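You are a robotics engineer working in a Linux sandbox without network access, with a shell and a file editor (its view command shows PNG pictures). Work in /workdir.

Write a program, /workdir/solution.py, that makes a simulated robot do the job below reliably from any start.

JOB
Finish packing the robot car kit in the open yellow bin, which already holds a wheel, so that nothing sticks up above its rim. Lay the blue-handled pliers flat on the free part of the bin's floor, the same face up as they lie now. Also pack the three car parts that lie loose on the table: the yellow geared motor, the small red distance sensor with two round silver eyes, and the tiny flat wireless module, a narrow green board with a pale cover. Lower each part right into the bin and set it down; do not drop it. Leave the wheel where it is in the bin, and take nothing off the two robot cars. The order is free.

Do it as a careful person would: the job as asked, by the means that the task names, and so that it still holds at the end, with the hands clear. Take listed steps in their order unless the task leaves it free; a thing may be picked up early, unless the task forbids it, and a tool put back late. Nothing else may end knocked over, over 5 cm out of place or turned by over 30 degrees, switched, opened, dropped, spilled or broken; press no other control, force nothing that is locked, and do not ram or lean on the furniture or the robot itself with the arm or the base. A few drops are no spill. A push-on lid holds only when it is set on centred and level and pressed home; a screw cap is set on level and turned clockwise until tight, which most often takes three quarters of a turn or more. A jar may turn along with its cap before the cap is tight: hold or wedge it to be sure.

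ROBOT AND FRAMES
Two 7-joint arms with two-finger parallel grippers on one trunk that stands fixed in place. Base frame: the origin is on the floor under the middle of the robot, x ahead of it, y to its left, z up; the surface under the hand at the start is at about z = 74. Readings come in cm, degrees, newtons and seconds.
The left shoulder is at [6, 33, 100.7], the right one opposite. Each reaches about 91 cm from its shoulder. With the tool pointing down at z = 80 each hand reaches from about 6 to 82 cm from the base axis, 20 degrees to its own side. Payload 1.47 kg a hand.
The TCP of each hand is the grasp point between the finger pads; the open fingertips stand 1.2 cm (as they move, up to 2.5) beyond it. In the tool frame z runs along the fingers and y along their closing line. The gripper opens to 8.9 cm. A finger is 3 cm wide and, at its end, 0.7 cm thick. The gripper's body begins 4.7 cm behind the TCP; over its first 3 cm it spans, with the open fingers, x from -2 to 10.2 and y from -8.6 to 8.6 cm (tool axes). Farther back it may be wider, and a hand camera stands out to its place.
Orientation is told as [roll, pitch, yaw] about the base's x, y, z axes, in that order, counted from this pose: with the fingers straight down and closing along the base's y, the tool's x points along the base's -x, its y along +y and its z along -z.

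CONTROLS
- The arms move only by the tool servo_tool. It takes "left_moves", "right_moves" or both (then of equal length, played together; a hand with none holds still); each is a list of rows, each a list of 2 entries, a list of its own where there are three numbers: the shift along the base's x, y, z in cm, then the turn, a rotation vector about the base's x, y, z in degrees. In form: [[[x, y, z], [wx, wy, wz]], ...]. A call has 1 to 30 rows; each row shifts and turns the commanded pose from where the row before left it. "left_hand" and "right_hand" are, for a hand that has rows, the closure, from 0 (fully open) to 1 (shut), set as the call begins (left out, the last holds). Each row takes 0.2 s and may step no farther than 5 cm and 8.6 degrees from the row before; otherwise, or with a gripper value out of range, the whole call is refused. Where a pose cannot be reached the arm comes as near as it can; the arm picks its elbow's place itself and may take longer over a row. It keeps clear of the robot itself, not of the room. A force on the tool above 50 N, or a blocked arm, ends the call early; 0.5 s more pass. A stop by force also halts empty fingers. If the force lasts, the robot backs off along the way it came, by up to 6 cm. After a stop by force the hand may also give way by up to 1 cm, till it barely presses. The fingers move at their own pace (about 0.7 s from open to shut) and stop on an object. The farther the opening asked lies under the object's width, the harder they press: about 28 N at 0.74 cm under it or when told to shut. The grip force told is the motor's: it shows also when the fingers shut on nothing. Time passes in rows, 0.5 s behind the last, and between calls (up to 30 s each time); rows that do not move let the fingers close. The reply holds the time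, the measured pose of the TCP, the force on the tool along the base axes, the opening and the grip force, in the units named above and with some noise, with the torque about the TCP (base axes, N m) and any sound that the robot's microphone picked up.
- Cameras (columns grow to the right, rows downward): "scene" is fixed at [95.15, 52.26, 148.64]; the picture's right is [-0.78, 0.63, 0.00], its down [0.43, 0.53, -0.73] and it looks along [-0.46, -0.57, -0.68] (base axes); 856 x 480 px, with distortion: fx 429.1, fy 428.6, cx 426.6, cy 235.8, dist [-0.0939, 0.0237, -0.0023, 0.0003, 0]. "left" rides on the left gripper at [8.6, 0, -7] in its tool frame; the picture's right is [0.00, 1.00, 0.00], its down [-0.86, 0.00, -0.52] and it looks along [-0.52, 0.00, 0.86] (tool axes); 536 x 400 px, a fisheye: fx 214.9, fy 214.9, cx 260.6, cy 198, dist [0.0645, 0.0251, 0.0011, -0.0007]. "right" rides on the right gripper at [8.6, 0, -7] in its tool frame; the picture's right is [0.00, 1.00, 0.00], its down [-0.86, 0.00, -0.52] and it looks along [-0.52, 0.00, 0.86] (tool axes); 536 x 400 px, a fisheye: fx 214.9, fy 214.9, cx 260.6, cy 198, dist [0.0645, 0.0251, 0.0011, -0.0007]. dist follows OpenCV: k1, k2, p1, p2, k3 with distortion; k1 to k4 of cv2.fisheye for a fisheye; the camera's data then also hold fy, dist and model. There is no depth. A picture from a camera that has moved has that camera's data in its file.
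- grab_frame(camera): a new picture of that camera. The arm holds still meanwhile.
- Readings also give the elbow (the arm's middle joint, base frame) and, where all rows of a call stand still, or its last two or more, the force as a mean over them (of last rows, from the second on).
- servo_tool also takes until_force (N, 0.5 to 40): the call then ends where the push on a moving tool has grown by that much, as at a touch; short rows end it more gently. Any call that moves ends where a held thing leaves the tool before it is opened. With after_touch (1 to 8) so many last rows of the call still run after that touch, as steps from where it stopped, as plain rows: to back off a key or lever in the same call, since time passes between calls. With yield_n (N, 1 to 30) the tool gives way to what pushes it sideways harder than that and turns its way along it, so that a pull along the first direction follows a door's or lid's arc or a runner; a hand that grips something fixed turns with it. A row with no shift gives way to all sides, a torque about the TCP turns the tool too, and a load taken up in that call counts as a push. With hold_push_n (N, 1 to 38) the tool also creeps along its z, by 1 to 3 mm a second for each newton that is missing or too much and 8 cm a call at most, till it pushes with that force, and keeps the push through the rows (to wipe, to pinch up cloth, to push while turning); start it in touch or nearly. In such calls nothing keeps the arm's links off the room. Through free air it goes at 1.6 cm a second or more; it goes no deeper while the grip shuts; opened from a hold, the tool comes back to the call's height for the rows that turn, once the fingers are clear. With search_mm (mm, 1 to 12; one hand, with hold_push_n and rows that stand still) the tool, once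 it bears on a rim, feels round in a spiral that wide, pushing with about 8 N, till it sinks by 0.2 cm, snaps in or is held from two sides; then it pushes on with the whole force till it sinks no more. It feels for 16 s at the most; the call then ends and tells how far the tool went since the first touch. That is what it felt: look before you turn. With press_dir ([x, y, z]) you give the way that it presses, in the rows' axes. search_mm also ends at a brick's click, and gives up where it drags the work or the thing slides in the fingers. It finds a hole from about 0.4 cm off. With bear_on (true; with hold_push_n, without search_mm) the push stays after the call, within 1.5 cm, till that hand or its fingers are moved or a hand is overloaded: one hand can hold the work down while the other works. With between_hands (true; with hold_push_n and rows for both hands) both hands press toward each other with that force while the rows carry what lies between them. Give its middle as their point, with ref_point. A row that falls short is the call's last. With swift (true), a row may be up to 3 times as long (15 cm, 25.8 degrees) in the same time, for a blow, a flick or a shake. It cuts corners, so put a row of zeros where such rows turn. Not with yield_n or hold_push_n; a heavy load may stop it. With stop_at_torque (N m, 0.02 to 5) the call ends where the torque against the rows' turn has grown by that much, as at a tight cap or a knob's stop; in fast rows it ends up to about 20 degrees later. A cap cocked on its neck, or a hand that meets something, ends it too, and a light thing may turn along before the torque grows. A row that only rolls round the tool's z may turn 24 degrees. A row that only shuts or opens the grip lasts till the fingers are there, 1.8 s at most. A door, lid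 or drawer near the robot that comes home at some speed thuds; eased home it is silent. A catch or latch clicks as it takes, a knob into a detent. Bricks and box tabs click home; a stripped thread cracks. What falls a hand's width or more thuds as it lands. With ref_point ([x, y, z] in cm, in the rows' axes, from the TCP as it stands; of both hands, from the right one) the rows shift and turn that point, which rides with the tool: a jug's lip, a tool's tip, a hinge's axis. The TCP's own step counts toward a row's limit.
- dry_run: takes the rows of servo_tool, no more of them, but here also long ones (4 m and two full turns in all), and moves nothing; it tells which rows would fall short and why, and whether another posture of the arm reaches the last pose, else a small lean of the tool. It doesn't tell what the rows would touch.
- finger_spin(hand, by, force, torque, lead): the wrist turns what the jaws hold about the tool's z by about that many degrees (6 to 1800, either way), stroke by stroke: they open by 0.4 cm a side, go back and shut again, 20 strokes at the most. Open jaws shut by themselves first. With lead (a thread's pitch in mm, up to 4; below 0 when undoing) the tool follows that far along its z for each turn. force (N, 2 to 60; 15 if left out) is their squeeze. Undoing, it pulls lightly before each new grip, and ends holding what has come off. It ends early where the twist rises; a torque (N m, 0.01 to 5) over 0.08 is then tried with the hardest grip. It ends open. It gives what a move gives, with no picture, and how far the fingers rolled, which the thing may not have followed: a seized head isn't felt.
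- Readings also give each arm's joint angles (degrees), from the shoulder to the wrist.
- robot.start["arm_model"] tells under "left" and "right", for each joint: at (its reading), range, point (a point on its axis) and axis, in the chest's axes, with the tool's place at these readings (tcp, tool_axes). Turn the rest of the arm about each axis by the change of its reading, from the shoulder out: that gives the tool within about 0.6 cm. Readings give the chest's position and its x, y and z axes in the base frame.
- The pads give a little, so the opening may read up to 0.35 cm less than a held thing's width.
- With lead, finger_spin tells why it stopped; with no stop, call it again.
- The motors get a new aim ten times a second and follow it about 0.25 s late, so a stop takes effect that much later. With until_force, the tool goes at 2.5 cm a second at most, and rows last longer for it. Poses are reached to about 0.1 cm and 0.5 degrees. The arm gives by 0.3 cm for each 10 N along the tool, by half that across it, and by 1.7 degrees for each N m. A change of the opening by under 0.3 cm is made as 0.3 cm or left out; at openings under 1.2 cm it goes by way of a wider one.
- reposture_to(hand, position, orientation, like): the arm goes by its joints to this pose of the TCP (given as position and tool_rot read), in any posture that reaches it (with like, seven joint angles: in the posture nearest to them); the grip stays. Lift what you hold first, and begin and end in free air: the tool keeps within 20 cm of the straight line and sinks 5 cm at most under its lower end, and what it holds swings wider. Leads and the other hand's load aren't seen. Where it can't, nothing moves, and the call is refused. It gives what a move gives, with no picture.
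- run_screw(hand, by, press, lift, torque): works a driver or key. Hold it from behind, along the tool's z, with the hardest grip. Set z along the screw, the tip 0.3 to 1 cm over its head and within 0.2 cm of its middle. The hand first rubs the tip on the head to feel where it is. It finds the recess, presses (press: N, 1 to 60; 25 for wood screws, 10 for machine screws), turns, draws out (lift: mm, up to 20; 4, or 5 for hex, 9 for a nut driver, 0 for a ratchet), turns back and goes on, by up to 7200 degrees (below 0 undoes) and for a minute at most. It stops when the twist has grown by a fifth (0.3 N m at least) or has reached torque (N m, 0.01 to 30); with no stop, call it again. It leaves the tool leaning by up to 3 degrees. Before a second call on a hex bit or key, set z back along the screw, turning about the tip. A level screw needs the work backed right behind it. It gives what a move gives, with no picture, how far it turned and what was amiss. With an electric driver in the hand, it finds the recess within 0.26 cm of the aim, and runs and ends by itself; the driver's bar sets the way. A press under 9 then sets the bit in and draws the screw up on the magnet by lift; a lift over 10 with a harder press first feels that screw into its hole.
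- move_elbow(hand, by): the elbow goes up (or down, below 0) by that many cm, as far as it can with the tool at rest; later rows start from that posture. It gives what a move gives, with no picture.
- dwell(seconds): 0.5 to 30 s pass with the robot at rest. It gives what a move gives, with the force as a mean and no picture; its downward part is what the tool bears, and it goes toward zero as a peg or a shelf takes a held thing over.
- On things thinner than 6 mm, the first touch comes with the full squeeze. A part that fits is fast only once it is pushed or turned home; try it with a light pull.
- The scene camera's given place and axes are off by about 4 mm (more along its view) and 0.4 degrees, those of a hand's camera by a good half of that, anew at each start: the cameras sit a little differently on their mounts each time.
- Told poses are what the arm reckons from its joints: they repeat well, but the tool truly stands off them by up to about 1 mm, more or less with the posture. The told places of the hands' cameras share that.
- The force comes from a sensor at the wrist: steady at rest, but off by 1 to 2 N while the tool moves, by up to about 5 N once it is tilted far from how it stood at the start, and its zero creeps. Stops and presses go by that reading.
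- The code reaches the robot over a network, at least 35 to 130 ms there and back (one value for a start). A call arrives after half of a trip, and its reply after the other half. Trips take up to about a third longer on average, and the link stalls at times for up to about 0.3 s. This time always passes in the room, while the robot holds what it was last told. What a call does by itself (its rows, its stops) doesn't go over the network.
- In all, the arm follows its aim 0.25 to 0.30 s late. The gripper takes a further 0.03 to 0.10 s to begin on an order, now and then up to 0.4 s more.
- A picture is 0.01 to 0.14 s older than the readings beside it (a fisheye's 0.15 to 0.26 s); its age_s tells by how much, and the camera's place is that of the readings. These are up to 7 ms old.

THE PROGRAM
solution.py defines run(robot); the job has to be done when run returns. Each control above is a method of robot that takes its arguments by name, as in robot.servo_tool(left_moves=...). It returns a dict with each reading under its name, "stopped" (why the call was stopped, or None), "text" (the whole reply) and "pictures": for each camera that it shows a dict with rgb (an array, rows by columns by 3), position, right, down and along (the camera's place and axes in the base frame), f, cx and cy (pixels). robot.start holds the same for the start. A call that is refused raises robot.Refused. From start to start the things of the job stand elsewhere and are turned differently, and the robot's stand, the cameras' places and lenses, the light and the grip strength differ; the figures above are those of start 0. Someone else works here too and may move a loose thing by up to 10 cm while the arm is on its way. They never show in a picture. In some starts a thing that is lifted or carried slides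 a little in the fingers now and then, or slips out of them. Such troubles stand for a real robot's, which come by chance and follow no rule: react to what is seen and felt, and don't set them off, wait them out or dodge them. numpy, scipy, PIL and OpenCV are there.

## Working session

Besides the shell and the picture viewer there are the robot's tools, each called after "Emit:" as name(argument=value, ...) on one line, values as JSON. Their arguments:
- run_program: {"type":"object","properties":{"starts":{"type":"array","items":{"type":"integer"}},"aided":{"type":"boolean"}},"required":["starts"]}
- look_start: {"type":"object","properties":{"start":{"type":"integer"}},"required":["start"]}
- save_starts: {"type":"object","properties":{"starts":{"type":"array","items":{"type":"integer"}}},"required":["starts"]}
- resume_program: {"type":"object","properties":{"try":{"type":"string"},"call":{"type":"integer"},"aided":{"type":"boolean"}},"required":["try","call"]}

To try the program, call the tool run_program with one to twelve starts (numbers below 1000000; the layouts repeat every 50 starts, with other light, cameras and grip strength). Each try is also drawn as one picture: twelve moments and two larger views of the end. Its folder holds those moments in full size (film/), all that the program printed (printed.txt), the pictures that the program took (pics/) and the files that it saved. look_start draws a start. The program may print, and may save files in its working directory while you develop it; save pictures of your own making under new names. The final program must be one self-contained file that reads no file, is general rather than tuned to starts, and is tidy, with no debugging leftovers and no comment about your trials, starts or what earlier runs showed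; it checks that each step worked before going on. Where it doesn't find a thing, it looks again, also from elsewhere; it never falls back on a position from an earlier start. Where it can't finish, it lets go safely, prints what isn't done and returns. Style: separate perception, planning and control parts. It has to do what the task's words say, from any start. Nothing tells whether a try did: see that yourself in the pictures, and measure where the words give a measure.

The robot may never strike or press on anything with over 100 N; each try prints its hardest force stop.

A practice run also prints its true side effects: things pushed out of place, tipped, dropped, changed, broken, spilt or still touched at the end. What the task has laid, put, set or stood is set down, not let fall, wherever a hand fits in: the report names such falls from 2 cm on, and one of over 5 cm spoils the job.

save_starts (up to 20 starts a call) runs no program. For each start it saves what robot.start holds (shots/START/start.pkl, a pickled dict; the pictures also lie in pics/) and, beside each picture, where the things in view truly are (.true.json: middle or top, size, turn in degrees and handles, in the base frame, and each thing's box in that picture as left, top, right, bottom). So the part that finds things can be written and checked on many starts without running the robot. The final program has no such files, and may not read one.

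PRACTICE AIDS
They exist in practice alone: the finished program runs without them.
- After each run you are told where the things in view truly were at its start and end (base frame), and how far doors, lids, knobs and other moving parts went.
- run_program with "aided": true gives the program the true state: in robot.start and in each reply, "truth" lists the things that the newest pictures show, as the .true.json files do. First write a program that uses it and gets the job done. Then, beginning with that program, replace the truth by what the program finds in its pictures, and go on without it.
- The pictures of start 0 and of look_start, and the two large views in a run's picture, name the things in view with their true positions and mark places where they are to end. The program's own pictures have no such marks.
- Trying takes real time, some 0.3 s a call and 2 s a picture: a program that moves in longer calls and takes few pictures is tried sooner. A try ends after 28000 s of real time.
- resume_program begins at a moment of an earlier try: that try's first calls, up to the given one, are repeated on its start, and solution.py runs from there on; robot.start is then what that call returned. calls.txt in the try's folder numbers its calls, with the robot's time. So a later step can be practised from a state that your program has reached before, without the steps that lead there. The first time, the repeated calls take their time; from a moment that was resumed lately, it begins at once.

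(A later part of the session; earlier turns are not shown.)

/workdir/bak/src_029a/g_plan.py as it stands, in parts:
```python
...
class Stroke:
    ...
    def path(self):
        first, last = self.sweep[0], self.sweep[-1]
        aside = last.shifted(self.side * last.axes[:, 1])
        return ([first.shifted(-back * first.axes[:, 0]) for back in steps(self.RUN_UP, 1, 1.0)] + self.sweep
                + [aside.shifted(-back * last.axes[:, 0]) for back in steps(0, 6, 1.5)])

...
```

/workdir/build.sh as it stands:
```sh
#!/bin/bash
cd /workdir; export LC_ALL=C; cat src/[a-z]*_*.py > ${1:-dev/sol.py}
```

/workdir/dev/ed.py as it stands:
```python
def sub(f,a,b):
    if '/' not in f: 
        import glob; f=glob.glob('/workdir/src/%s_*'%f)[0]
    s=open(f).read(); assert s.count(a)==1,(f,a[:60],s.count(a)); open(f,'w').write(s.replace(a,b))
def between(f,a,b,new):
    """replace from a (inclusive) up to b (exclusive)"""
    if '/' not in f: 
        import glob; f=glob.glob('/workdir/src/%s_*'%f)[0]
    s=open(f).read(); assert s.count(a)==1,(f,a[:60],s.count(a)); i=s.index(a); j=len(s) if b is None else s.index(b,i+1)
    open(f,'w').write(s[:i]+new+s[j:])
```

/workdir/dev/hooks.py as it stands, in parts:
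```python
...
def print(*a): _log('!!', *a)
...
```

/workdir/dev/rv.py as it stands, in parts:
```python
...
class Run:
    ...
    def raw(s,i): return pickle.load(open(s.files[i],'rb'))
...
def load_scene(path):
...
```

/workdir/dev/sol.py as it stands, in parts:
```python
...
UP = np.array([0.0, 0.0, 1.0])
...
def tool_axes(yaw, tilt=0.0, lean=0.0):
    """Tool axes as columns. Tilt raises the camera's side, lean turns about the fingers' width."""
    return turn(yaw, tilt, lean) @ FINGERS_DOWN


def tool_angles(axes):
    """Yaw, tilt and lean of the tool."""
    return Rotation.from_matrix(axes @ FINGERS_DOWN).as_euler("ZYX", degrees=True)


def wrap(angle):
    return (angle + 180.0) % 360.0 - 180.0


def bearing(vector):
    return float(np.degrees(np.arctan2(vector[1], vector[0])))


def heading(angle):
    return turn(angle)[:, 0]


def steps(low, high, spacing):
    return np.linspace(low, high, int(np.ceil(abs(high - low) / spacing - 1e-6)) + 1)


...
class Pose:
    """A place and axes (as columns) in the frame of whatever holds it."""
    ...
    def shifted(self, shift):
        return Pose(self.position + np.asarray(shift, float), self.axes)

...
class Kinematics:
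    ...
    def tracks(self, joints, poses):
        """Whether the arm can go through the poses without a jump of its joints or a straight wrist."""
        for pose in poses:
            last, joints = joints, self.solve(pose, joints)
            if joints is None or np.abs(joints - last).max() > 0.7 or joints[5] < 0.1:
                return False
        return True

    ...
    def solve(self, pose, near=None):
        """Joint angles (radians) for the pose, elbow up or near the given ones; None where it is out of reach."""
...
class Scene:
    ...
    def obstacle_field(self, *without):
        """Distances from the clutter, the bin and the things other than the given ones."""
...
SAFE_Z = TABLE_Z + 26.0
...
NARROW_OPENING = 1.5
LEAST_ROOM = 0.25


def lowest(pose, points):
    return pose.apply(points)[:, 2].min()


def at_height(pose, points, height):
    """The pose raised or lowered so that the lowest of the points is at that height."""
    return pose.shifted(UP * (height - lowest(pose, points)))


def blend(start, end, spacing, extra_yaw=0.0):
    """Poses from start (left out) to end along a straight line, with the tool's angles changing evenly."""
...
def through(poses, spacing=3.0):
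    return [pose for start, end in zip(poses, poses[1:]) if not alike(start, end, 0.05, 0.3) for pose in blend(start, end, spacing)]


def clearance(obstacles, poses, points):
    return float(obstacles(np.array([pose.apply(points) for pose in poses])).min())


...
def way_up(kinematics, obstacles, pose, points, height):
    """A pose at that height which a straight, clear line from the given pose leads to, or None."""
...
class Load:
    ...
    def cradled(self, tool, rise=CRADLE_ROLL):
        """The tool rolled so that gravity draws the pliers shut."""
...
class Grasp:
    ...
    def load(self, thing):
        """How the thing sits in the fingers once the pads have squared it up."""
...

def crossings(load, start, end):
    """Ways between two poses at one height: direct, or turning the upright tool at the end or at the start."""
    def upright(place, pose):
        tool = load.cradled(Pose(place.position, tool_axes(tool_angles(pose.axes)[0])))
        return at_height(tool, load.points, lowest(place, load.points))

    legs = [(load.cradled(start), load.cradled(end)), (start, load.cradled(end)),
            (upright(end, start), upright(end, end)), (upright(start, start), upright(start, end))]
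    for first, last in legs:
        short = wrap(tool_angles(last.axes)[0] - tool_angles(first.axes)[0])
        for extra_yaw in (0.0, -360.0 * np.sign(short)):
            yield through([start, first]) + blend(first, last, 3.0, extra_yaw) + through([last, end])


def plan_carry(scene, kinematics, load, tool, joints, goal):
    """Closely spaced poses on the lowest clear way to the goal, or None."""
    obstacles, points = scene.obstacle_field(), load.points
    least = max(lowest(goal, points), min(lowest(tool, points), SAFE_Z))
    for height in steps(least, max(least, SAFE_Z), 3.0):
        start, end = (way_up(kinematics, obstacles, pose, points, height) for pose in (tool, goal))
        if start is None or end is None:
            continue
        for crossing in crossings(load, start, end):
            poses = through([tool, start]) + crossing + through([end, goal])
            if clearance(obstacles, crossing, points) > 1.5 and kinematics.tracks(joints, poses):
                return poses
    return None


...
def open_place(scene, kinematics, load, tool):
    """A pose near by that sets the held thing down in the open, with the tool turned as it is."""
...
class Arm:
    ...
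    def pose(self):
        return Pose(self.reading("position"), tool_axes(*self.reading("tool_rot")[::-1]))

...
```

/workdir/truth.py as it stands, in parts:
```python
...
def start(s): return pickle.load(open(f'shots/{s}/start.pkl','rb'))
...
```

```bash
cd /workdir && cut -c1-220 runs/033_start26/log.txt; ls runs/033_start26 | grep -v "^v"; cat dev/rv.py
```

```text
[ 42|38] survey [50.98  5.03] -0.8  wheel [3.25 5.25] wire 0.84 [83.76 -3.92] | plie 0.86 [65.99  1.8 ] | gear 0.75 [ 41.95 -11.86] | dist 0.89 [87.97  4.74]
[105|56] plan geared right site [0.5  0.   1.83] flip 1 skew 0 tilt -10 lean -20 play 1.0 strain 1.73 cost 3.10 lvl 0.4 -> [ 2.75 -1.  ] [180.   0.   0.]
[268|109] close_in #29 0.92 
[281|115] pinch w 1.40 held [2.24 1.61 3.76]
[281|116] !! RAKE tilt 22 course 10 side -1 len 9 swing 40 to [81.2 11. ]
[288|117] carry w 1.40 q [ 50.  54. -31.  80.  32.  31.  18.] elbow z 114
[289|119]   held #30 w 1.40 
[289|119] measure_load 
[309|126] !! car moved 0.0/0.0
[310|128]   held #31 w 1.37 
[316|130]   setback reposture_to was refused: it found no way there; nothing mov in carry
[342|136] let_go 
[356|149] confirm #35 False not packed bin [50.98  5.03] -0.8 
[365|158] search #36-38 0.78 [84.8  11.79]
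[365|158] plan distan left site [0.  0.  1.6] flip 1 skew 0 tilt 30 lean 10 play 1.0 strain 1.05 cost 1.90 lvl 0.4 -> [ 3.25 -3.75] [160.  25.  10.]
[434|176] plan wirele right site [0.  0.  3.8] flip -1 skew 0 tilt 40 lean 0 play 1.0 strain 2.08 cost 4.47 lvl 0.4 -> [ 2.5 -6.5] [140.  30.   5.]
[468|182] close_in #45 0.84 
[482|188] pinch w 3.82 held [-1.4   0.    2.31]
[486|189] carry w 3.82 q [ 56.  24. -14.  98. -28.  64.  99.] elbow z 125
[487|191]   held #46 w 3.82 
[487|191] measure_bin [51.08  4.95] -0.3 
[504|195] lower True early -0.20 at [ 2.5  -6.5   3.62] [140.  30.   5.] F [-0.2 -1.5 -0.1] w 3.82
[516|202] confirm #47 True  at [ 2.36 -6.6   0.65] bin [51.08  4.95] -0.3 
[533|220] search #48-53 0.91 [72.69 -3.29]
[533|220] plan pliers right site [-2.    1.92  1.44] flip 1 skew 0 tilt 10 lean 0 play 0.6 strain 0.08 cost 1.61 lvl 0.4 -> [-1.    0.75] [90. 10. 10.]
[548|225] close_in #54 0.93 
[561|231] pinch w 1.51 held [1.96 1.71 2.41]
[568|232] carry w 1.51 q [ 56.  40. -23.  70.  12.  87. 125.] elbow z 120
[569|234]   held #55 w 1.51 
[569|234] measure_bin [50.91  5.03] -0.3 
[583|238] lower True early -0.06 at [-1.    0.75  3.38] [90. 10. 10.] F [-0.2 -0.8 -1.9] w 1.51
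[595|245] confirm #56 True  at [-2.88 -1.77  1.2 ] bin [50.91  5.03] -0.3 
[628|263] plan geared right site [1.8  0.   1.83] flip -1 skew 0 tilt 20 lean 10 play 1.0 strain 2.14 cost 3.69 lvl 0.4 -> [ 1.75 -2.5 ] [-140.   25.   -5.]
[644|268] close_in #63 0.83 
[657|274] pinch w 1.84 held [ 1.27 -0.    3.  ]
[663|275] carry w 1.84 q [ 35.  11.   1. 121.  15.  24. -17.] elbow z 128
[664|277]   held #64 w 1.84 
[664|277] measure_bin [51.07  5.01] -0.4 
[681|281] lower True early -0.21 at [ 1.75 -2.5   4.  ] [-140.   25.   -5.] F [ 0.4 -0.2  0.6] w 1.84
[692|288] confirm #65 True  at [ 3.59 -0.96  1.5 ] bin [51.07  5.01] -0.4 
[692|288] plan distan left site [0.  0.  1.6] flip 1 skew 0 tilt 30 lean 10 play 1.0 strain 1.05 cost 3.65 lvl 0.4 -> [ 4.25 -5.25] [-170.   15.    5.]
[714|294] close_in #66 0.87 
[727|301] pinch w 1.44 held [-1.    0.    2.81]
[731|302] carry w 1.44 q [ 28.  16.   9. 106. -15.  45.  55.] elbow z 127
[732|304]   held #67 w 1.44 
[732|304] measure_bin [51.11  5.11] -0.7 
[738|305] carry w 1.40 q [ 12.  14.  24. 120.  16.  19.  15.] elbow z 128
[751|309] lower True early -0.29 at [ 4.   -7.75  4.66] [179.  20.  25.] F [ 0.7 -0.2  0.7] w 1.40
[762|316] confirm #68 True  at [ 4.04 -9.08  1.2 ] bin [51.11  5.11] -0.7 
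[765|317] !! Everything is packed.
calls.txt
film
film.png
log.txt
pics
printed.txt
scene130.gz
solution.py
import sys; sys.path.insert(0,'/workdir/dev'); sys.path.insert(0,'/workdir')
import numpy as np, cv2, glob, pickle, time
from cam import tile
import sol
from sol import *
np.set_printoptions(precision=2, suppress=True, linewidth=170)
class Run:
    def __init__(s,name):
        s.dir=sorted(glob.glob('/workdir/runs/%s*'%name))[0]; s.files=sorted(glob.glob(s.dir+'/v*.pkl')); s.C={}
        P=[]
        for f in s.files[:14]:
            p=pickle.load(open(f,'rb'))
            if p['stage']=='survey': P.append(p)
        for h in('left','right'):
            Q=[p for p in P if p['hand']==h]
            s.C[h]=Camera(Q[0],Pose(*Q[0]['tool'])); s.C[h].calibrate(Q)
            if hasattr(s.C[h],'balance'): s.C[h].balance([(p,Pose(*p['tool']),p['w']) for p in Q])
    def raw(s,i): return pickle.load(open(s.files[i],'rb'))
    def view(s,i):
        p=s.raw(i); v=View(s.C[p['hand']],p,Pose(*p['tool']),p['w']); v.rgb=p['rgb']; v.w=p['w']; v.stage=p['stage']
        v.truth={t['name']:t for t in p['truth'] or []}; return v
    def stages(s): return [(i,s.raw(i)['stage']) for i in range(len(s.files))]
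def bgr(v): return np.ascontiguousarray(v.rgb[...,::-1])
def dots(im,v,pts,col=(255,0,255),z=1):
    for q in v.pixels(pts): cv2.circle(im,tuple((q*z).round().astype(int)),0,col,-1)
    return im
def save(ims,cols=2,name='a'):
    while len(ims)%cols: ims.append(ims[0]*0)
    cv2.imwrite('/workdir/pics/%s.png'%name,np.vstack([np.hstack(ims[i:i+cols]) for i in range(0,len(ims),cols)]))
from data import truepose, show
def parts(M,v,pose,on_table=True):
    g=M.outline((pose.position-v.pose.position)@pose.axes); out=[]
    for n,p in g.items():
        c=sample(v.layers,v.pixels(pose.apply(p)))
        out.append('%s %s bare %.2f fit %.2f'%(n,np.median(c[:,:3],0),np.maximum(c[:,3]-1,0).mean(),likeness(n if n not in('rim','halo') else 'pale',c).mean()))
    return '\n   '.join(out)
KN={k.name:k for k in KINDS}
def carried(R,i,v):
    l=R.raw(i)['load']; return l and Sighting(KN[l['kind']],v.tool@Pose(*l['held']),1)
def truebin(v):
    t=v.truth['parts bin']; return flat_pose(*t['centre'][:2],t['yaw']) if 'centre' in t else flat_pose(*t['top'][:2],t['yaw'])
import gzip
def load_scene(path):
    d=pickle.load(gzip.open(glob.glob('/workdir/runs/'+path)[0],'rb'))
    sc=Scene(Pose(*d['bin']),d['wheel']); c=sc.clutter
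    c.solid=np.unpackbits(d['solid'])[:c.solid.size].reshape(c.solid.shape).astype(bool); c.table=d['table']
    sc.loose={KN[k]:Sighting(KN[k],Pose(*v),1) for k,v in d['loose'].items()}
    sc.packed={KN[k]:Pose(*v) for k,v in d['packed'].items()}
    K={h:Kinematics(d['start'],h) for h in('left','right')}
    r=d['readings']
    tools={h:Pose(np.array(r[h+'_position']),tool_axes(*r[h+'_tool_rot'][::-1])) for h in K}
    joints={h:np.radians(r[h+'_joint angles']) for h in K}
    loads={h:Load(KN[l[0]],KN[l[0]].sites[l[1]],Pose(*l[2]),l[3],l[4]) for h,l in d['loads'].items()}
    return sc,K,tools,joints,loads
class FakeTeam: pass
def rebuild(name,last=None,kinds=(MODULE,),poses=None):
    R=Run(name); S=R.stages(); sv=[R.view(i) for i,s in S if s=='survey']
    sc=Scout(FakeTeam()); b=find_bin(sv); sc.scene=Scene(b,find_wheel(sv,b))
    for k in KINDS: sc.note(sc.sightings(k,sv),k.sure)
    for k,p in (poses or {}).items(): sc.scene.loose[k]=Sighting(k,p,1)
    for v in sv: sc.map(v)
    for k in KINDS:
        if k not in kinds and k is not SENSOR: sc.scene.loose.pop(k,None)
    for i,s in S:
        if s in('plan','search') and (last is None or i<=last): sc.map(R.view(i))
    return sc.scene,R
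```

```bash
cd /workdir && cut -c1-220 runs/033_start25/log.txt; ls runs/033_start25 | grep -v "^v"; cat src/f_space.py
```

```text
[ 43|38] survey [46.07  5.03] -0.0  wheel [3.5 5.5] wire 0.75 [80.54  5.2 ] | plie 0.89 [65.83 -3.35] | gear 0.71 [ 36.43 -17.51] | dist 0.88 [78.13 14.21]
[109|56] plan geared right site [0.5  0.   1.83] flip 1 skew 0 tilt 0 lean 20 play 1.0 strain 1.78 cost 2.62 lvl 0.4 -> [ 3. -1.] [180.   5.  -5.]
[109|56] plan distan left site [0.  0.  1.6] flip 1 skew 0 tilt 20 lean 0 play 1.0 strain 0.32 cost 1.01 lvl 0.4 -> [ 3.5 -4. ] [170.  15.   5.]
[178|74] plan wirele left site [1.15 0.   1.6 ] flip -1 skew 0 tilt 30 lean 0 play 1.0 strain 1.32 cost 2.40 lvl 0.4 -> [ 2.5  -6.75] [150.  30.  15.]
[209|80] close_in #24 0.87 
[222|86] pinch w 1.60 held [-0.37 -0.    2.94]
[227|87] carry w 1.60 q [-10.   6.  50. 133.  30.  13. -23.] elbow z 129
[228|89]   held #25 w 1.60 
[228|89] measure_bin [46.13  4.99] -0.1 
[248|93] lower True early -0.07 at [ 3.   -7.25  3.55] [150.  30.  10.] F [0.  0.5 1.3] w 1.60
[259|100] confirm #26 True  at [ 3.74 -8.34  0.65] bin [46.13  4.99] -0.1 
[259|100] plan pliers left site [-2.    1.92  1.44] flip 1 skew 0 tilt 10 lean 0 play 0.6 strain 0.23 cost 1.66 lvl 0.4 -> [-1.    0.75] [90. 10. 10.]
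[276|105] close_in #27 0.93 
[289|111] pinch w 1.52 held [1.97 1.71 2.48]
[294|112] carry w 1.52 q [  3.   8.  27. 117.  12.  60. -67.] elbow z 129
[295|114]   held #28 w 1.52 
[295|114] measure_bin [45.99  5.03] -0.0 
[309|118] lower True early -0.06 at [-0.75  0.75  3.38] [90. 10. 10.] F [ 0.   0.6 -2.1] w 1.52
[320|125] confirm #29 True  at [-2.63 -1.85  1.2 ] bin [45.99  5.03] -0.0 
[365|144] plan geared right site [0.5  0.   1.83] flip -1 skew 0 tilt 20 lean -20 play 1.0 strain 2.11 cost 3.26 lvl 0.4 -> [ 2.5 -2. ] [-130.   25.    5.]
[383|149]   setback it does not lie as it did in close_in
[383|149] !! geared motor: it does not lie as it did
[428|169] plan geared right site [0.5  0.   1.83] flip -1 skew 0 tilt 0 lean 20 play 1.0 strain 1.46 cost 3.15 lvl 0.4 -> [ 2.75 -0.5 ] [180.   0.   5.]
[445|174] close_in #43 0.71 
[458|180] !! tight lift 0.53 intr 12.1
[458|180] pinch w 2.00 held [ 0.55 -0.    2.34]
[462|181] carry w 2.00 q [34. 24. 10. 92. -8. 68. 47.] elbow z 125
[463|183]   held #44 w 2.00 
[463|183] measure_bin [46.1  5. ] 0.1 
[479|187] lower True early 0.11 at [ 2.5  -0.5   3.91] [-180.    0.    5.] F [-0.1 -0.4  0.7] w 2.00
[491|194] confirm #45 True  at [ 3.43 -0.4   1.5 ] bin [46.1  5. ] 0.1 
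[491|194] plan distan left site [0.  0.  1.6] flip 1 skew 0 tilt 10 lean -10 play 1.0 strain 0.41 cost 0.99 lvl 0.4 -> [ 3.25 -4.  ] [180.  10.  10.]
[513|201] close_in #46 0.84 
[525|207] pinch w 1.40 held [-0.22  0.    2.32]
[529|208] carry w 1.40 q [ 31.   7.   4. 121.   3.  39.  32.] elbow z 129
[530|210]   held #47 w 1.40 
[530|210] measure_bin [46.05  5.04] -0.1 
[547|214] lower True early 0.05 at [ 3.25 -4.    3.84] [180.  10.  10.] F [0.3 0.6 0.1] w 1.40
[558|221] confirm #48 True  at [ 3.24 -4.47  1.3 ] bin [46.05  5.04] -0.1 
[561|222] !! Everything is packed.
calls.txt
film
film.png
log.txt
pics
printed.txt
scene149.gz
solution.py

class Field:
    """Distances to the nearest obstacle on a grid; outside the grid the nearest cell counts."""

    def __init__(self, origin, cell, values):
        self.origin, self.cell, self.values = np.asarray(origin, float), cell, values.astype(np.float32)

    def __call__(self, points):
        places = ((points - self.origin) / self.cell).reshape(-1, 3).T
        return ndimage.map_coordinates(self.values, places, order=1, mode="nearest").reshape(points.shape[:-1])


class Clutter:
    """The room that other things may take up: all that no camera has looked through onto the bare table."""
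    CELL = 0.5
    LOW = np.array([10.25, -62.25, TABLE_Z + 0.25])
    HIGH = np.array([115.25, 62.25, TABLE_Z + 31.25])
    TALLEST = 21.0
    OVERHANG = 14.0

    def __init__(self):
        self.axes = [steps(low, high, self.CELL) for low, high in zip(self.LOW, self.HIGH)]
        self.solid = np.ones([len(axis) for axis in self.axes], bool)
        self.solid[:, :, self.axes[2] > TABLE_Z + self.TALLEST] = False
        self.table = np.zeros(self.solid.shape[:2], bool)
        self.cached = None

    def carve(self, view, sightings, bin_pose):
        """Clear what a view shows to be empty. The bin and the things to pack are kept apart, as models.

        The line of sight to a thing is cleared only at its own level, as thin wires may cross it higher up.
        """
        empty = view.bare.astype(np.uint8)
        yellow = cv2.dilate((likeness("yellow", view.colour) > 0.4).astype(np.uint8), np.ones((9, 9), np.uint8))
        cells = np.argwhere(self.solid)
        points = (self.LOW + cells * self.CELL).astype(np.float32)
        offsets = points - view.pose.position
        ranges = np.linalg.norm(offsets, axis=1)
        near = (ranges < 60) & (offsets[:, 2] < -0.3 * ranges)
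        cells, points, offsets, ranges = cells[near], points[near], offsets[near], ranges[near]
        if not len(cells):
            return
        pixels = view.pixels(points)
        needed = np.maximum(0.2 * view.camera.focal[0] / ranges, 1.0)

        def inside(mask):
            return sample(cv2.distanceTransform(mask * view.visible, cv2.DIST_L2, 3), pixels) > needed

        free = inside(empty)
        for sighting in sightings:
            top = sighting.pose.apply(sighting.kind.points(20.0))[:, 2].max()
            free |= (points[:, 2] < top + self.CELL) & inside(empty | view.patch(sighting, 7))
        self.table[tuple(cells[free & (cells[:, 2] == 0), :2].T)] = True
        rim_level = points + offsets * ((TABLE_Z + RIM_HEIGHT / 2 - points[:, 2]) / offsets[:, 2])[:, None]
        towards_bin = (np.abs(bin_pose.inverse().apply(rim_level)[:, :2]) < [14, 18]).all(1)
        free |= towards_bin & (points[:, 2] > TABLE_Z + RIM_HEIGHT) & inside(empty | yellow)
        self.solid[tuple(cells[free].T)] = False
        self.cached = None

    def obstacles(self, bin_pose):
        """Solid cells that hang together with something standing on the table."""
        columns = lattice(self.axes[0], self.axes[1], [TABLE_Z])
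        local = np.abs(bin_pose.inverse().apply(columns)[:, :2]).reshape(self.table.shape + (2,))
        under_bin = (local < [10.5, 14.7]).all(2)
        top = np.zeros(self.table.shape, np.uint8)
        cv2.fillConvexPoly(top, cv2.convexHull(np.argwhere(self.table)[:, ::-1].astype(np.int32)), 1)
        standing = self.solid[:, :, 0] & (cv2.erode(top, np.ones((13, 13), np.uint8)) > 0) & ~under_bin
        apart = ndimage.distance_transform_edt(~standing) * self.CELL
        overhang = np.minimum(self.OVERHANG, 2.0 + 3.0 * (self.axes[2] - TABLE_Z))
        solid = self.solid & (apart[..., None] < overhang) & ~under_bin[..., None]
        roots = solid & (self.axes[2] < TABLE_Z + self.CELL)
        return ndimage.binary_dilation(roots, np.ones((3, 3, 3)), int(self.TALLEST / self.CELL), solid)

    def distances(self, bin_pose):
        if self.cached is None:
            self.cached = Field(self.LOW, self.CELL, ndimage.distance_transform_edt(~self.obstacles(bin_pose)) * self.CELL)
        return self.cached


@dataclass
class Scene:
    """All that is known of the table. The wheel and the packed things are kept in the bin's frame."""
    bin_pose: Pose
    wheel: np.ndarray
    clutter: Clutter = field(default_factory=Clutter)
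    loose: dict = field(default_factory=dict)
    packed: dict = field(default_factory=dict)

    def guess(self, kind, pose):
        """Note where a thing should lie; it has to be looked for before it is taken."""
        self.loose[kind] = Sighting(kind, pose, 0.0)

    def in_bin(self, point):
        return bool((np.abs(self.bin_pose.inverse().apply(point)[:2]) < [7.3, 11.5]).all())

    def on_bin_floor(self, point):
        return self.in_bin(point) and np.linalg.norm(self.bin_pose.inverse().apply(point)[:2] - self.wheel) > WHEEL_RADIUS - 0.5

    def lies_clear(self, kind):
        """Whether a packed thing lies beside the wheel and the others rather than on them."""
        fixed, packed = self.prisms(self.packed[kind].apply(kind.points()), kind)
        return min(apart.min() for apart, _ in fixed[-1:] + packed) > -0.55

    def done(self, kind):
        return kind in self.packed and kind not in self.loose

    def prisms(self, places, *without):
        """For the bin's walls and wheel, and for what is packed: level distances from places in its frame, and heights."""
        def prism(part):
            corners = part.pose.apply(lattice(*np.c_[-part.half, part.half]))
            axes = turn(bearing(part.pose.axes[:, 0]))
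            half = np.abs((corners - part.pose.position) @ axes).max(0)
            return Block(part.colour, Pose(part.pose.position, axes), np.r_[half[:2], 1e3]).distance(places), corners[:, 2].max()

        wheel = (np.linalg.norm(places[..., :2] - self.wheel, axis=-1) - WHEEL_RADIUS, WHEEL_HEIGHT)
        packed = [prism(replace(part, pose=pose @ part.pose))
                  for kind, pose in self.packed.items() if kind not in without for part in kind.blocks]
        return [prism(wall) for wall in BIN_WALLS] + [wheel], packed

    def obstacle_field(self, *without):
        """Distances from the clutter, the bin and the things other than the given ones."""
        clutter = self.clutter
        values = clutter.distances(self.bin_pose).values.copy()
        places = lattice(clutter.axes[0], clutter.axes[1], [TABLE_Z]).reshape(values.shape[:2] + (3,))
        near = np.linalg.norm(places - self.bin_pose.position, axis=-1) < 30
        fixed, packed = self.prisms(self.bin_pose.inverse().apply(places[near]), *without)
        values[near] = np.minimum(values[near], prism_distances(fixed + packed, clutter.axes[2] - TABLE_Z))
        for kind, sighting in self.loose.items():
            if kind not in without:
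                near = np.linalg.norm(places - sighting.pose.position, axis=-1) < 18
                points = places[near][:, None] + np.outer(clutter.axes[2] - TABLE_Z, UP)
                values[near] = np.minimum(values[near], kind.distance(sighting.pose.inverse().apply(points)))
        return Field(clutter.LOW, clutter.CELL, values)


def prism_distances(prisms, heights):
    """Distances from upright prisms, for each of their places and each of the heights."""
    result = np.float32(100.0)
    for apart, top in prisms:
        above = (heights - top).astype(np.float32)
        apart = apart[..., None].astype(np.float32)
        distance = np.hypot(np.maximum(apart, 0), np.maximum(above, 0)) + np.minimum(np.maximum(apart, above), 0)
        result = np.minimum(result, distance)
    return result
```

```bash
cd /workdir && ./build.sh && cat > dev/t_26.py <<'E'
from rv import *
sc,K,tools,joints,loads=load_scene('033_start26/scene130.gz')
print({h:(t.position,tool_angles(t.axes)) for h,t in tools.items()}, {h:np.degrees(j) for h,j in joints.items()}, loads.keys())
print({k.name:(v.pose.position,bearing(v.pose.axes[:,0])) for k,v in sc.loose.items()})
E
cd dev && python t_26.py; sed -n 108,140p ../runs/033_start26/calls.txt | cut -c1-260
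```

```text
{'left': (array([ 68.63,  -3.79, 104.04]), array([-131.4,   22.1,    9.2])), 'right': (array([ 28.01, -45.01, 110.  ]), array([-119.9,    0. ,    0.1]))} {'left': array([ 48.6,  59.6, -48.9,  27.4,  22.5,  86.2,  73.5]), 'right': array([-28.1, -43.8,  -0.3, 131.4,  -0.2,  92.3, -88.4])} dict_keys(['left'])
{'wireless module': (array([83.76, -3.92, 74.25]), -91.7273473430309), 'geared motor': (array([ 41.95, -11.86,  75.1 ]), -1.9098593171027445), 'distance sensor': (array([81.16, 10.99, 74.9 ]), 115.79830950237398)}
108 267.6 s dwell
109 267.7 s grab_frame
110 269.6 s servo_tool
111 273.8 s servo_tool
112 277.0 s servo_tool
113 277.9 s servo_tool
114 279.1 s servo_tool
115 281.4 s servo_tool
116 281.8 s grab_frame
117 288.0 s servo_tool
118 289.1 s dwell
119 289.2 s grab_frame
120 290.1 s servo_tool
121 293.9 s servo_tool
122 300.7 s servo_tool
123 307.3 s servo_tool
124 308.4 s servo_tool
125 309.2 s servo_tool
126 309.3 s grab_frame
127 310.4 s dwell
128 310.4 s grab_frame
129 315.5 s servo_tool
130 322.4 s servo_tool
131 329.0 s servo_tool
132 336.1 s servo_tool
133 337.5 s dwell
134 338.7 s servo_tool
135 342.5 s servo_tool
136 344.1 s servo_tool
137 347.0 s reposture_to
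138 348.1 s dwell
139 348.2 s grab_frame
140 350.1 s reposture_to
```

View /workdir/runs/033_start26/film.png

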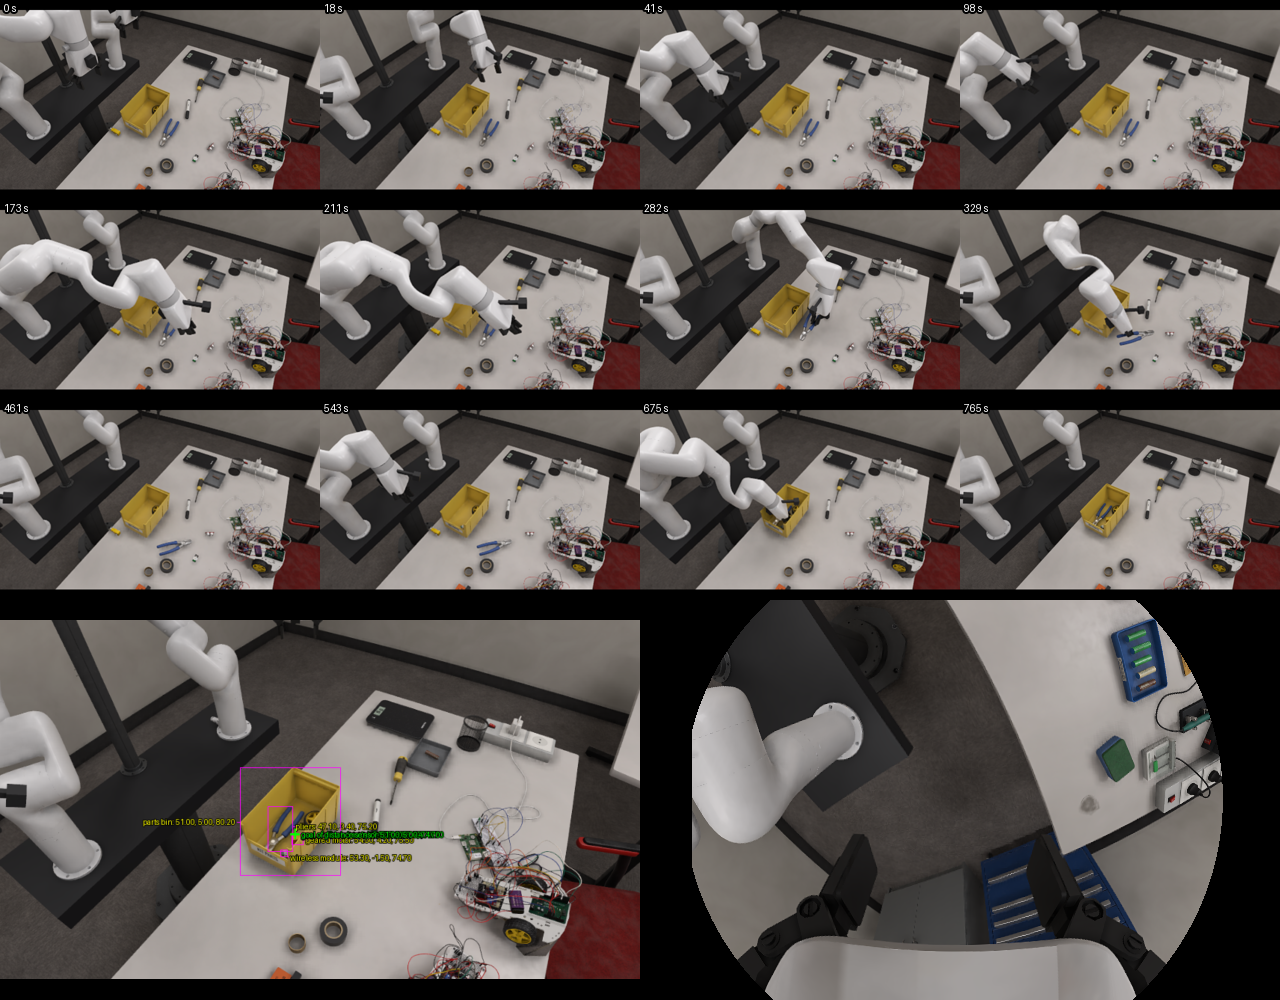

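```bash
cd /workdir && cat > dev/t_26.py <<'E'
from rv import *
sc,K,tools,joints,loads=load_scene('033_start26/scene130.gz')
R=Run('033_start26')
t0=Pose(*R.raw(31)['tool']); ld=loads['left']; k=K['left']
print('t0',t0.position,tool_angles(t0.axes))
t29=Pose(*R.raw(29)['tool']); print('standoff',t29.position,tool_angles(t29.axes))
pick=t29.shifted(t29.axes[:,2]*7)
pose=open_place(sc,k,ld,pick); print('open',pose.position,tool_angles(pose.axes), np.degrees(k.solve(pose)))
goal=pose.shifted(UP*4)
j0=k.solve(t0,joints['left']); print(np.degrees(j0), np.degrees(k.low), np.degrees(k.high))
ob=sc.obstacle_field(); points=ld.points
least = max(lowest(goal, points), min(lowest(t0, points), SAFE_Z))
for h in steps(least,SAFE_Z,3.0):
    s,e=(way_up(k,ob,p,points,h) for p in (t0,goal))
    if s is None or e is None: print(h,s is None,e is None); continue
    print(h,[ ('%.1f'%clearance(ob,c,points), k.tracks(j0,through([t0,s])+c+through([e,goal]))) for c in crossings(ld,s,e)])
top=way_up(k,ob,goal,points,SAFE_Z); print(top.position,np.degrees(k.solve(top)))
E
cd dev && python t_26.py
```

```text
t0 [73.55 -1.48 79.68] [-131.5   22.1    9.2]
standoff [67.84  8.87 83.67] [88.  30.   0.1]
open [70.92  7.56 77.11] [93.79 30.55 11.55] [ 11.68  65.58   0.    51.49  34.42  70.69 -91.62]
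[ 53.26  73.05 -48.9   51.23  30.59  54.94  70.32] [-171.56 -112.56 -171.56    0.44 -171.56  -91.56 -171.56] [171.56 114.56 171.56 170.   171.56 174.56 171.56]
78.0 [('2.9', False), ('0.7', False), ('2.9', False), ('0.8', False), ('1.8', False), ('0.8', False), ('0.2', False), ('1.6', False)]
80.75 [('4.8', False), ('0.7', False), ('4.8', False), ('0.8', False), ('4.5', False), ('1.3', False), ('2.1', False), ('3.2', False)]
83.5 [('5.8', False), ('0.7', False), ('5.8', False), ('0.8', False), ('6.9', False), ('1.3', False), ('4.5', False), ('4.0', False)]
86.25 [('6.3', False), ('1.4', False), ('6.2', False), ('1.2', False), ('6.9', False), ('1.5', False), ('6.9', False), ('4.1', False)]
89.0 [('6.9', False), ('3.8', False), ('7.2', False), ('3.5', False), ('7.6', False), ('3.2', False), ('7.8', False), ('5.2', False)]
91.75 [('6.2', False), ('6.3', False), ('6.5', False), ('6.1', False), ('6.6', False), ('5.6', False), ('6.8', False), ('6.8', False)]
94.5 [('10.2', False), ('8.7', False), ('10.2', False), ('8.4', False), ('9.6', False), ('8.0', False), ('10.2', False), ('8.1', False)]
97.25 [('11.3', False), ('10.5', False), ('11.1', False), ('10.5', False), ('10.2', False), ('10.7', False), ('11.7', False), ('10.8', False)]
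100.0 [('12.8', False), ('10.5', False), ('12.5', False), ('10.5', False), ('11.3', False), ('11.4', False), ('12.6', False), ('12.4', False)]
[ 68.59   8.47 103.11] [  9.66  52.74   0.    33.46  32.4   97.7  -76.36]
```

```bash
cd /workdir && cat dev/ed.py && cat > /tmp/e.py <<'E'
import sys; sys.path.insert(0,'/workdir/dev')
from ed import *
between('g','def crossings(','def plan_carry(','''def crossings(shoulder, load, start, end):
    """Ways between two poses at one height: direct, or turning the upright tool at the end, at the start or within easy reach."""
    def upright(place, pose):
        tool = load.cradled(Pose(place, tool_axes(tool_angles(pose.axes)[0])))
        return at_height(tool, load.points, lowest(start, load.points))

    hub = shoulder + EASY_REACH * heading(bearing((start.position + end.position) / 2 - shoulder))
    legs = [(load.cradled(start), load.cradled(end)), (start, load.cradled(end))]
    legs += [(upright(place, start), upright(place, end)) for place in (end.position, start.position, hub)]
    for first, last in legs:
        short = wrap(tool_angles(last.axes)[0] - tool_angles(first.axes)[0])
        for extra_yaw in (0.0, -360.0 * np.sign(short)):
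            yield through([start, first]) + blend(first, last, 3.0, extra_yaw) + through([last, end])


''')
sub('g','crossings(load, start, end):\n            poses','crossings(kinematics.shoulder, load, start, end):\n            poses')
sub('g','LEAST_ROOM = 0.25\n','LEAST_ROOM = 0.25\nEASY_REACH = 58.0\n')
E
python /tmp/e.py && ./build.sh && cd dev && sed -i 's/crossings(ld,s,e)/crossings(k.shoulder,ld,s,e)/' t_26.py && python t_26.py | cut -c1-260
```

```text
def sub(f,a,b):
    if '/' not in f: 
        import glob; f=glob.glob('/workdir/src/%s_*'%f)[0]
    s=open(f).read(); assert s.count(a)==1,(f,a[:60],s.count(a)); open(f,'w').write(s.replace(a,b))
def between(f,a,b,new):
    """replace from a (inclusive) up to b (exclusive)"""
    if '/' not in f: 
        import glob; f=glob.glob('/workdir/src/%s_*'%f)[0]
    s=open(f).read(); assert s.count(a)==1,(f,a[:60],s.count(a)); i=s.index(a); j=len(s) if b is None else s.index(b,i+1)
    open(f,'w').write(s[:i]+new+s[j:])
t0 [73.55 -1.48 79.68] [-131.5   22.1    9.2]
standoff [67.84  8.87 83.67] [88.  30.   0.1]
open [70.92  7.56 77.11] [93.79 30.55 11.55] [ 11.68  65.58   0.    51.49  34.42  70.69 -91.62]
[ 53.26  73.05 -48.9   51.23  30.59  54.94  70.32] [-171.56 -112.56 -171.56    0.44 -171.56  -91.56 -171.56] [171.56 114.56 171.56 170.   171.56 174.56 171.56]
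78.0 [('2.9', False), ('0.7', False), ('2.9', False), ('0.8', False), ('1.8', False), ('0.8', False), ('0.2', False), ('1.6', False), ('-0.3', True), ('-0.9', False)]
80.75 [('4.8', False), ('0.7', False), ('4.8', False), ('0.8', False), ('4.5', False), ('1.3', False), ('2.1', False), ('3.2', False), ('-0.3', True), ('-0.9', False)]
83.5 [('5.8', False), ('0.7', False), ('5.8', False), ('0.8', False), ('6.9', False), ('1.3', False), ('4.5', False), ('4.0', False), ('-0.2', True), ('-0.8', False)]
86.25 [('6.3', False), ('1.4', False), ('6.2', False), ('1.2', False), ('6.9', False), ('1.5', False), ('6.9', False), ('4.1', False), ('-0.1', True), ('-0.1', False)]
89.0 [('6.9', False), ('3.8', False), ('7.2', False), ('3.5', False), ('7.6', False), ('3.2', False), ('7.8', False), ('5.2', False), ('2.5', True), ('2.5', False)]
91.75 [('6.2', False), ('6.3', False), ('6.5', False), ('6.1', False), ('6.6', False), ('5.6', False), ('6.8', False), ('6.8', False), ('5.3', True), ('5.3', False)]
94.5 [('10.2', False), ('8.7', False), ('10.2', False), ('8.4', False), ('9.6', False), ('8.0', False), ('10.2', False), ('8.1', False), ('8.0', False), ('8.0', False)]
97.25 [('11.3', False), ('10.5', False), ('11.1', False), ('10.5', False), ('10.2', False), ('10.7', False), ('11.7', False), ('10.8', False), ('10.8', False), ('10.8', False)]
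100.0 [('12.8', False), ('10.5', False), ('12.5', False), ('10.5', False), ('11.3', False), ('11.4', False), ('12.6', False), ('12.4', False), ('13.5', False), ('13.5', False)]
[ 68.59   8.47 103.11] [  9.66  52.74   0.    33.46  32.4   97.7  -76.36]
```

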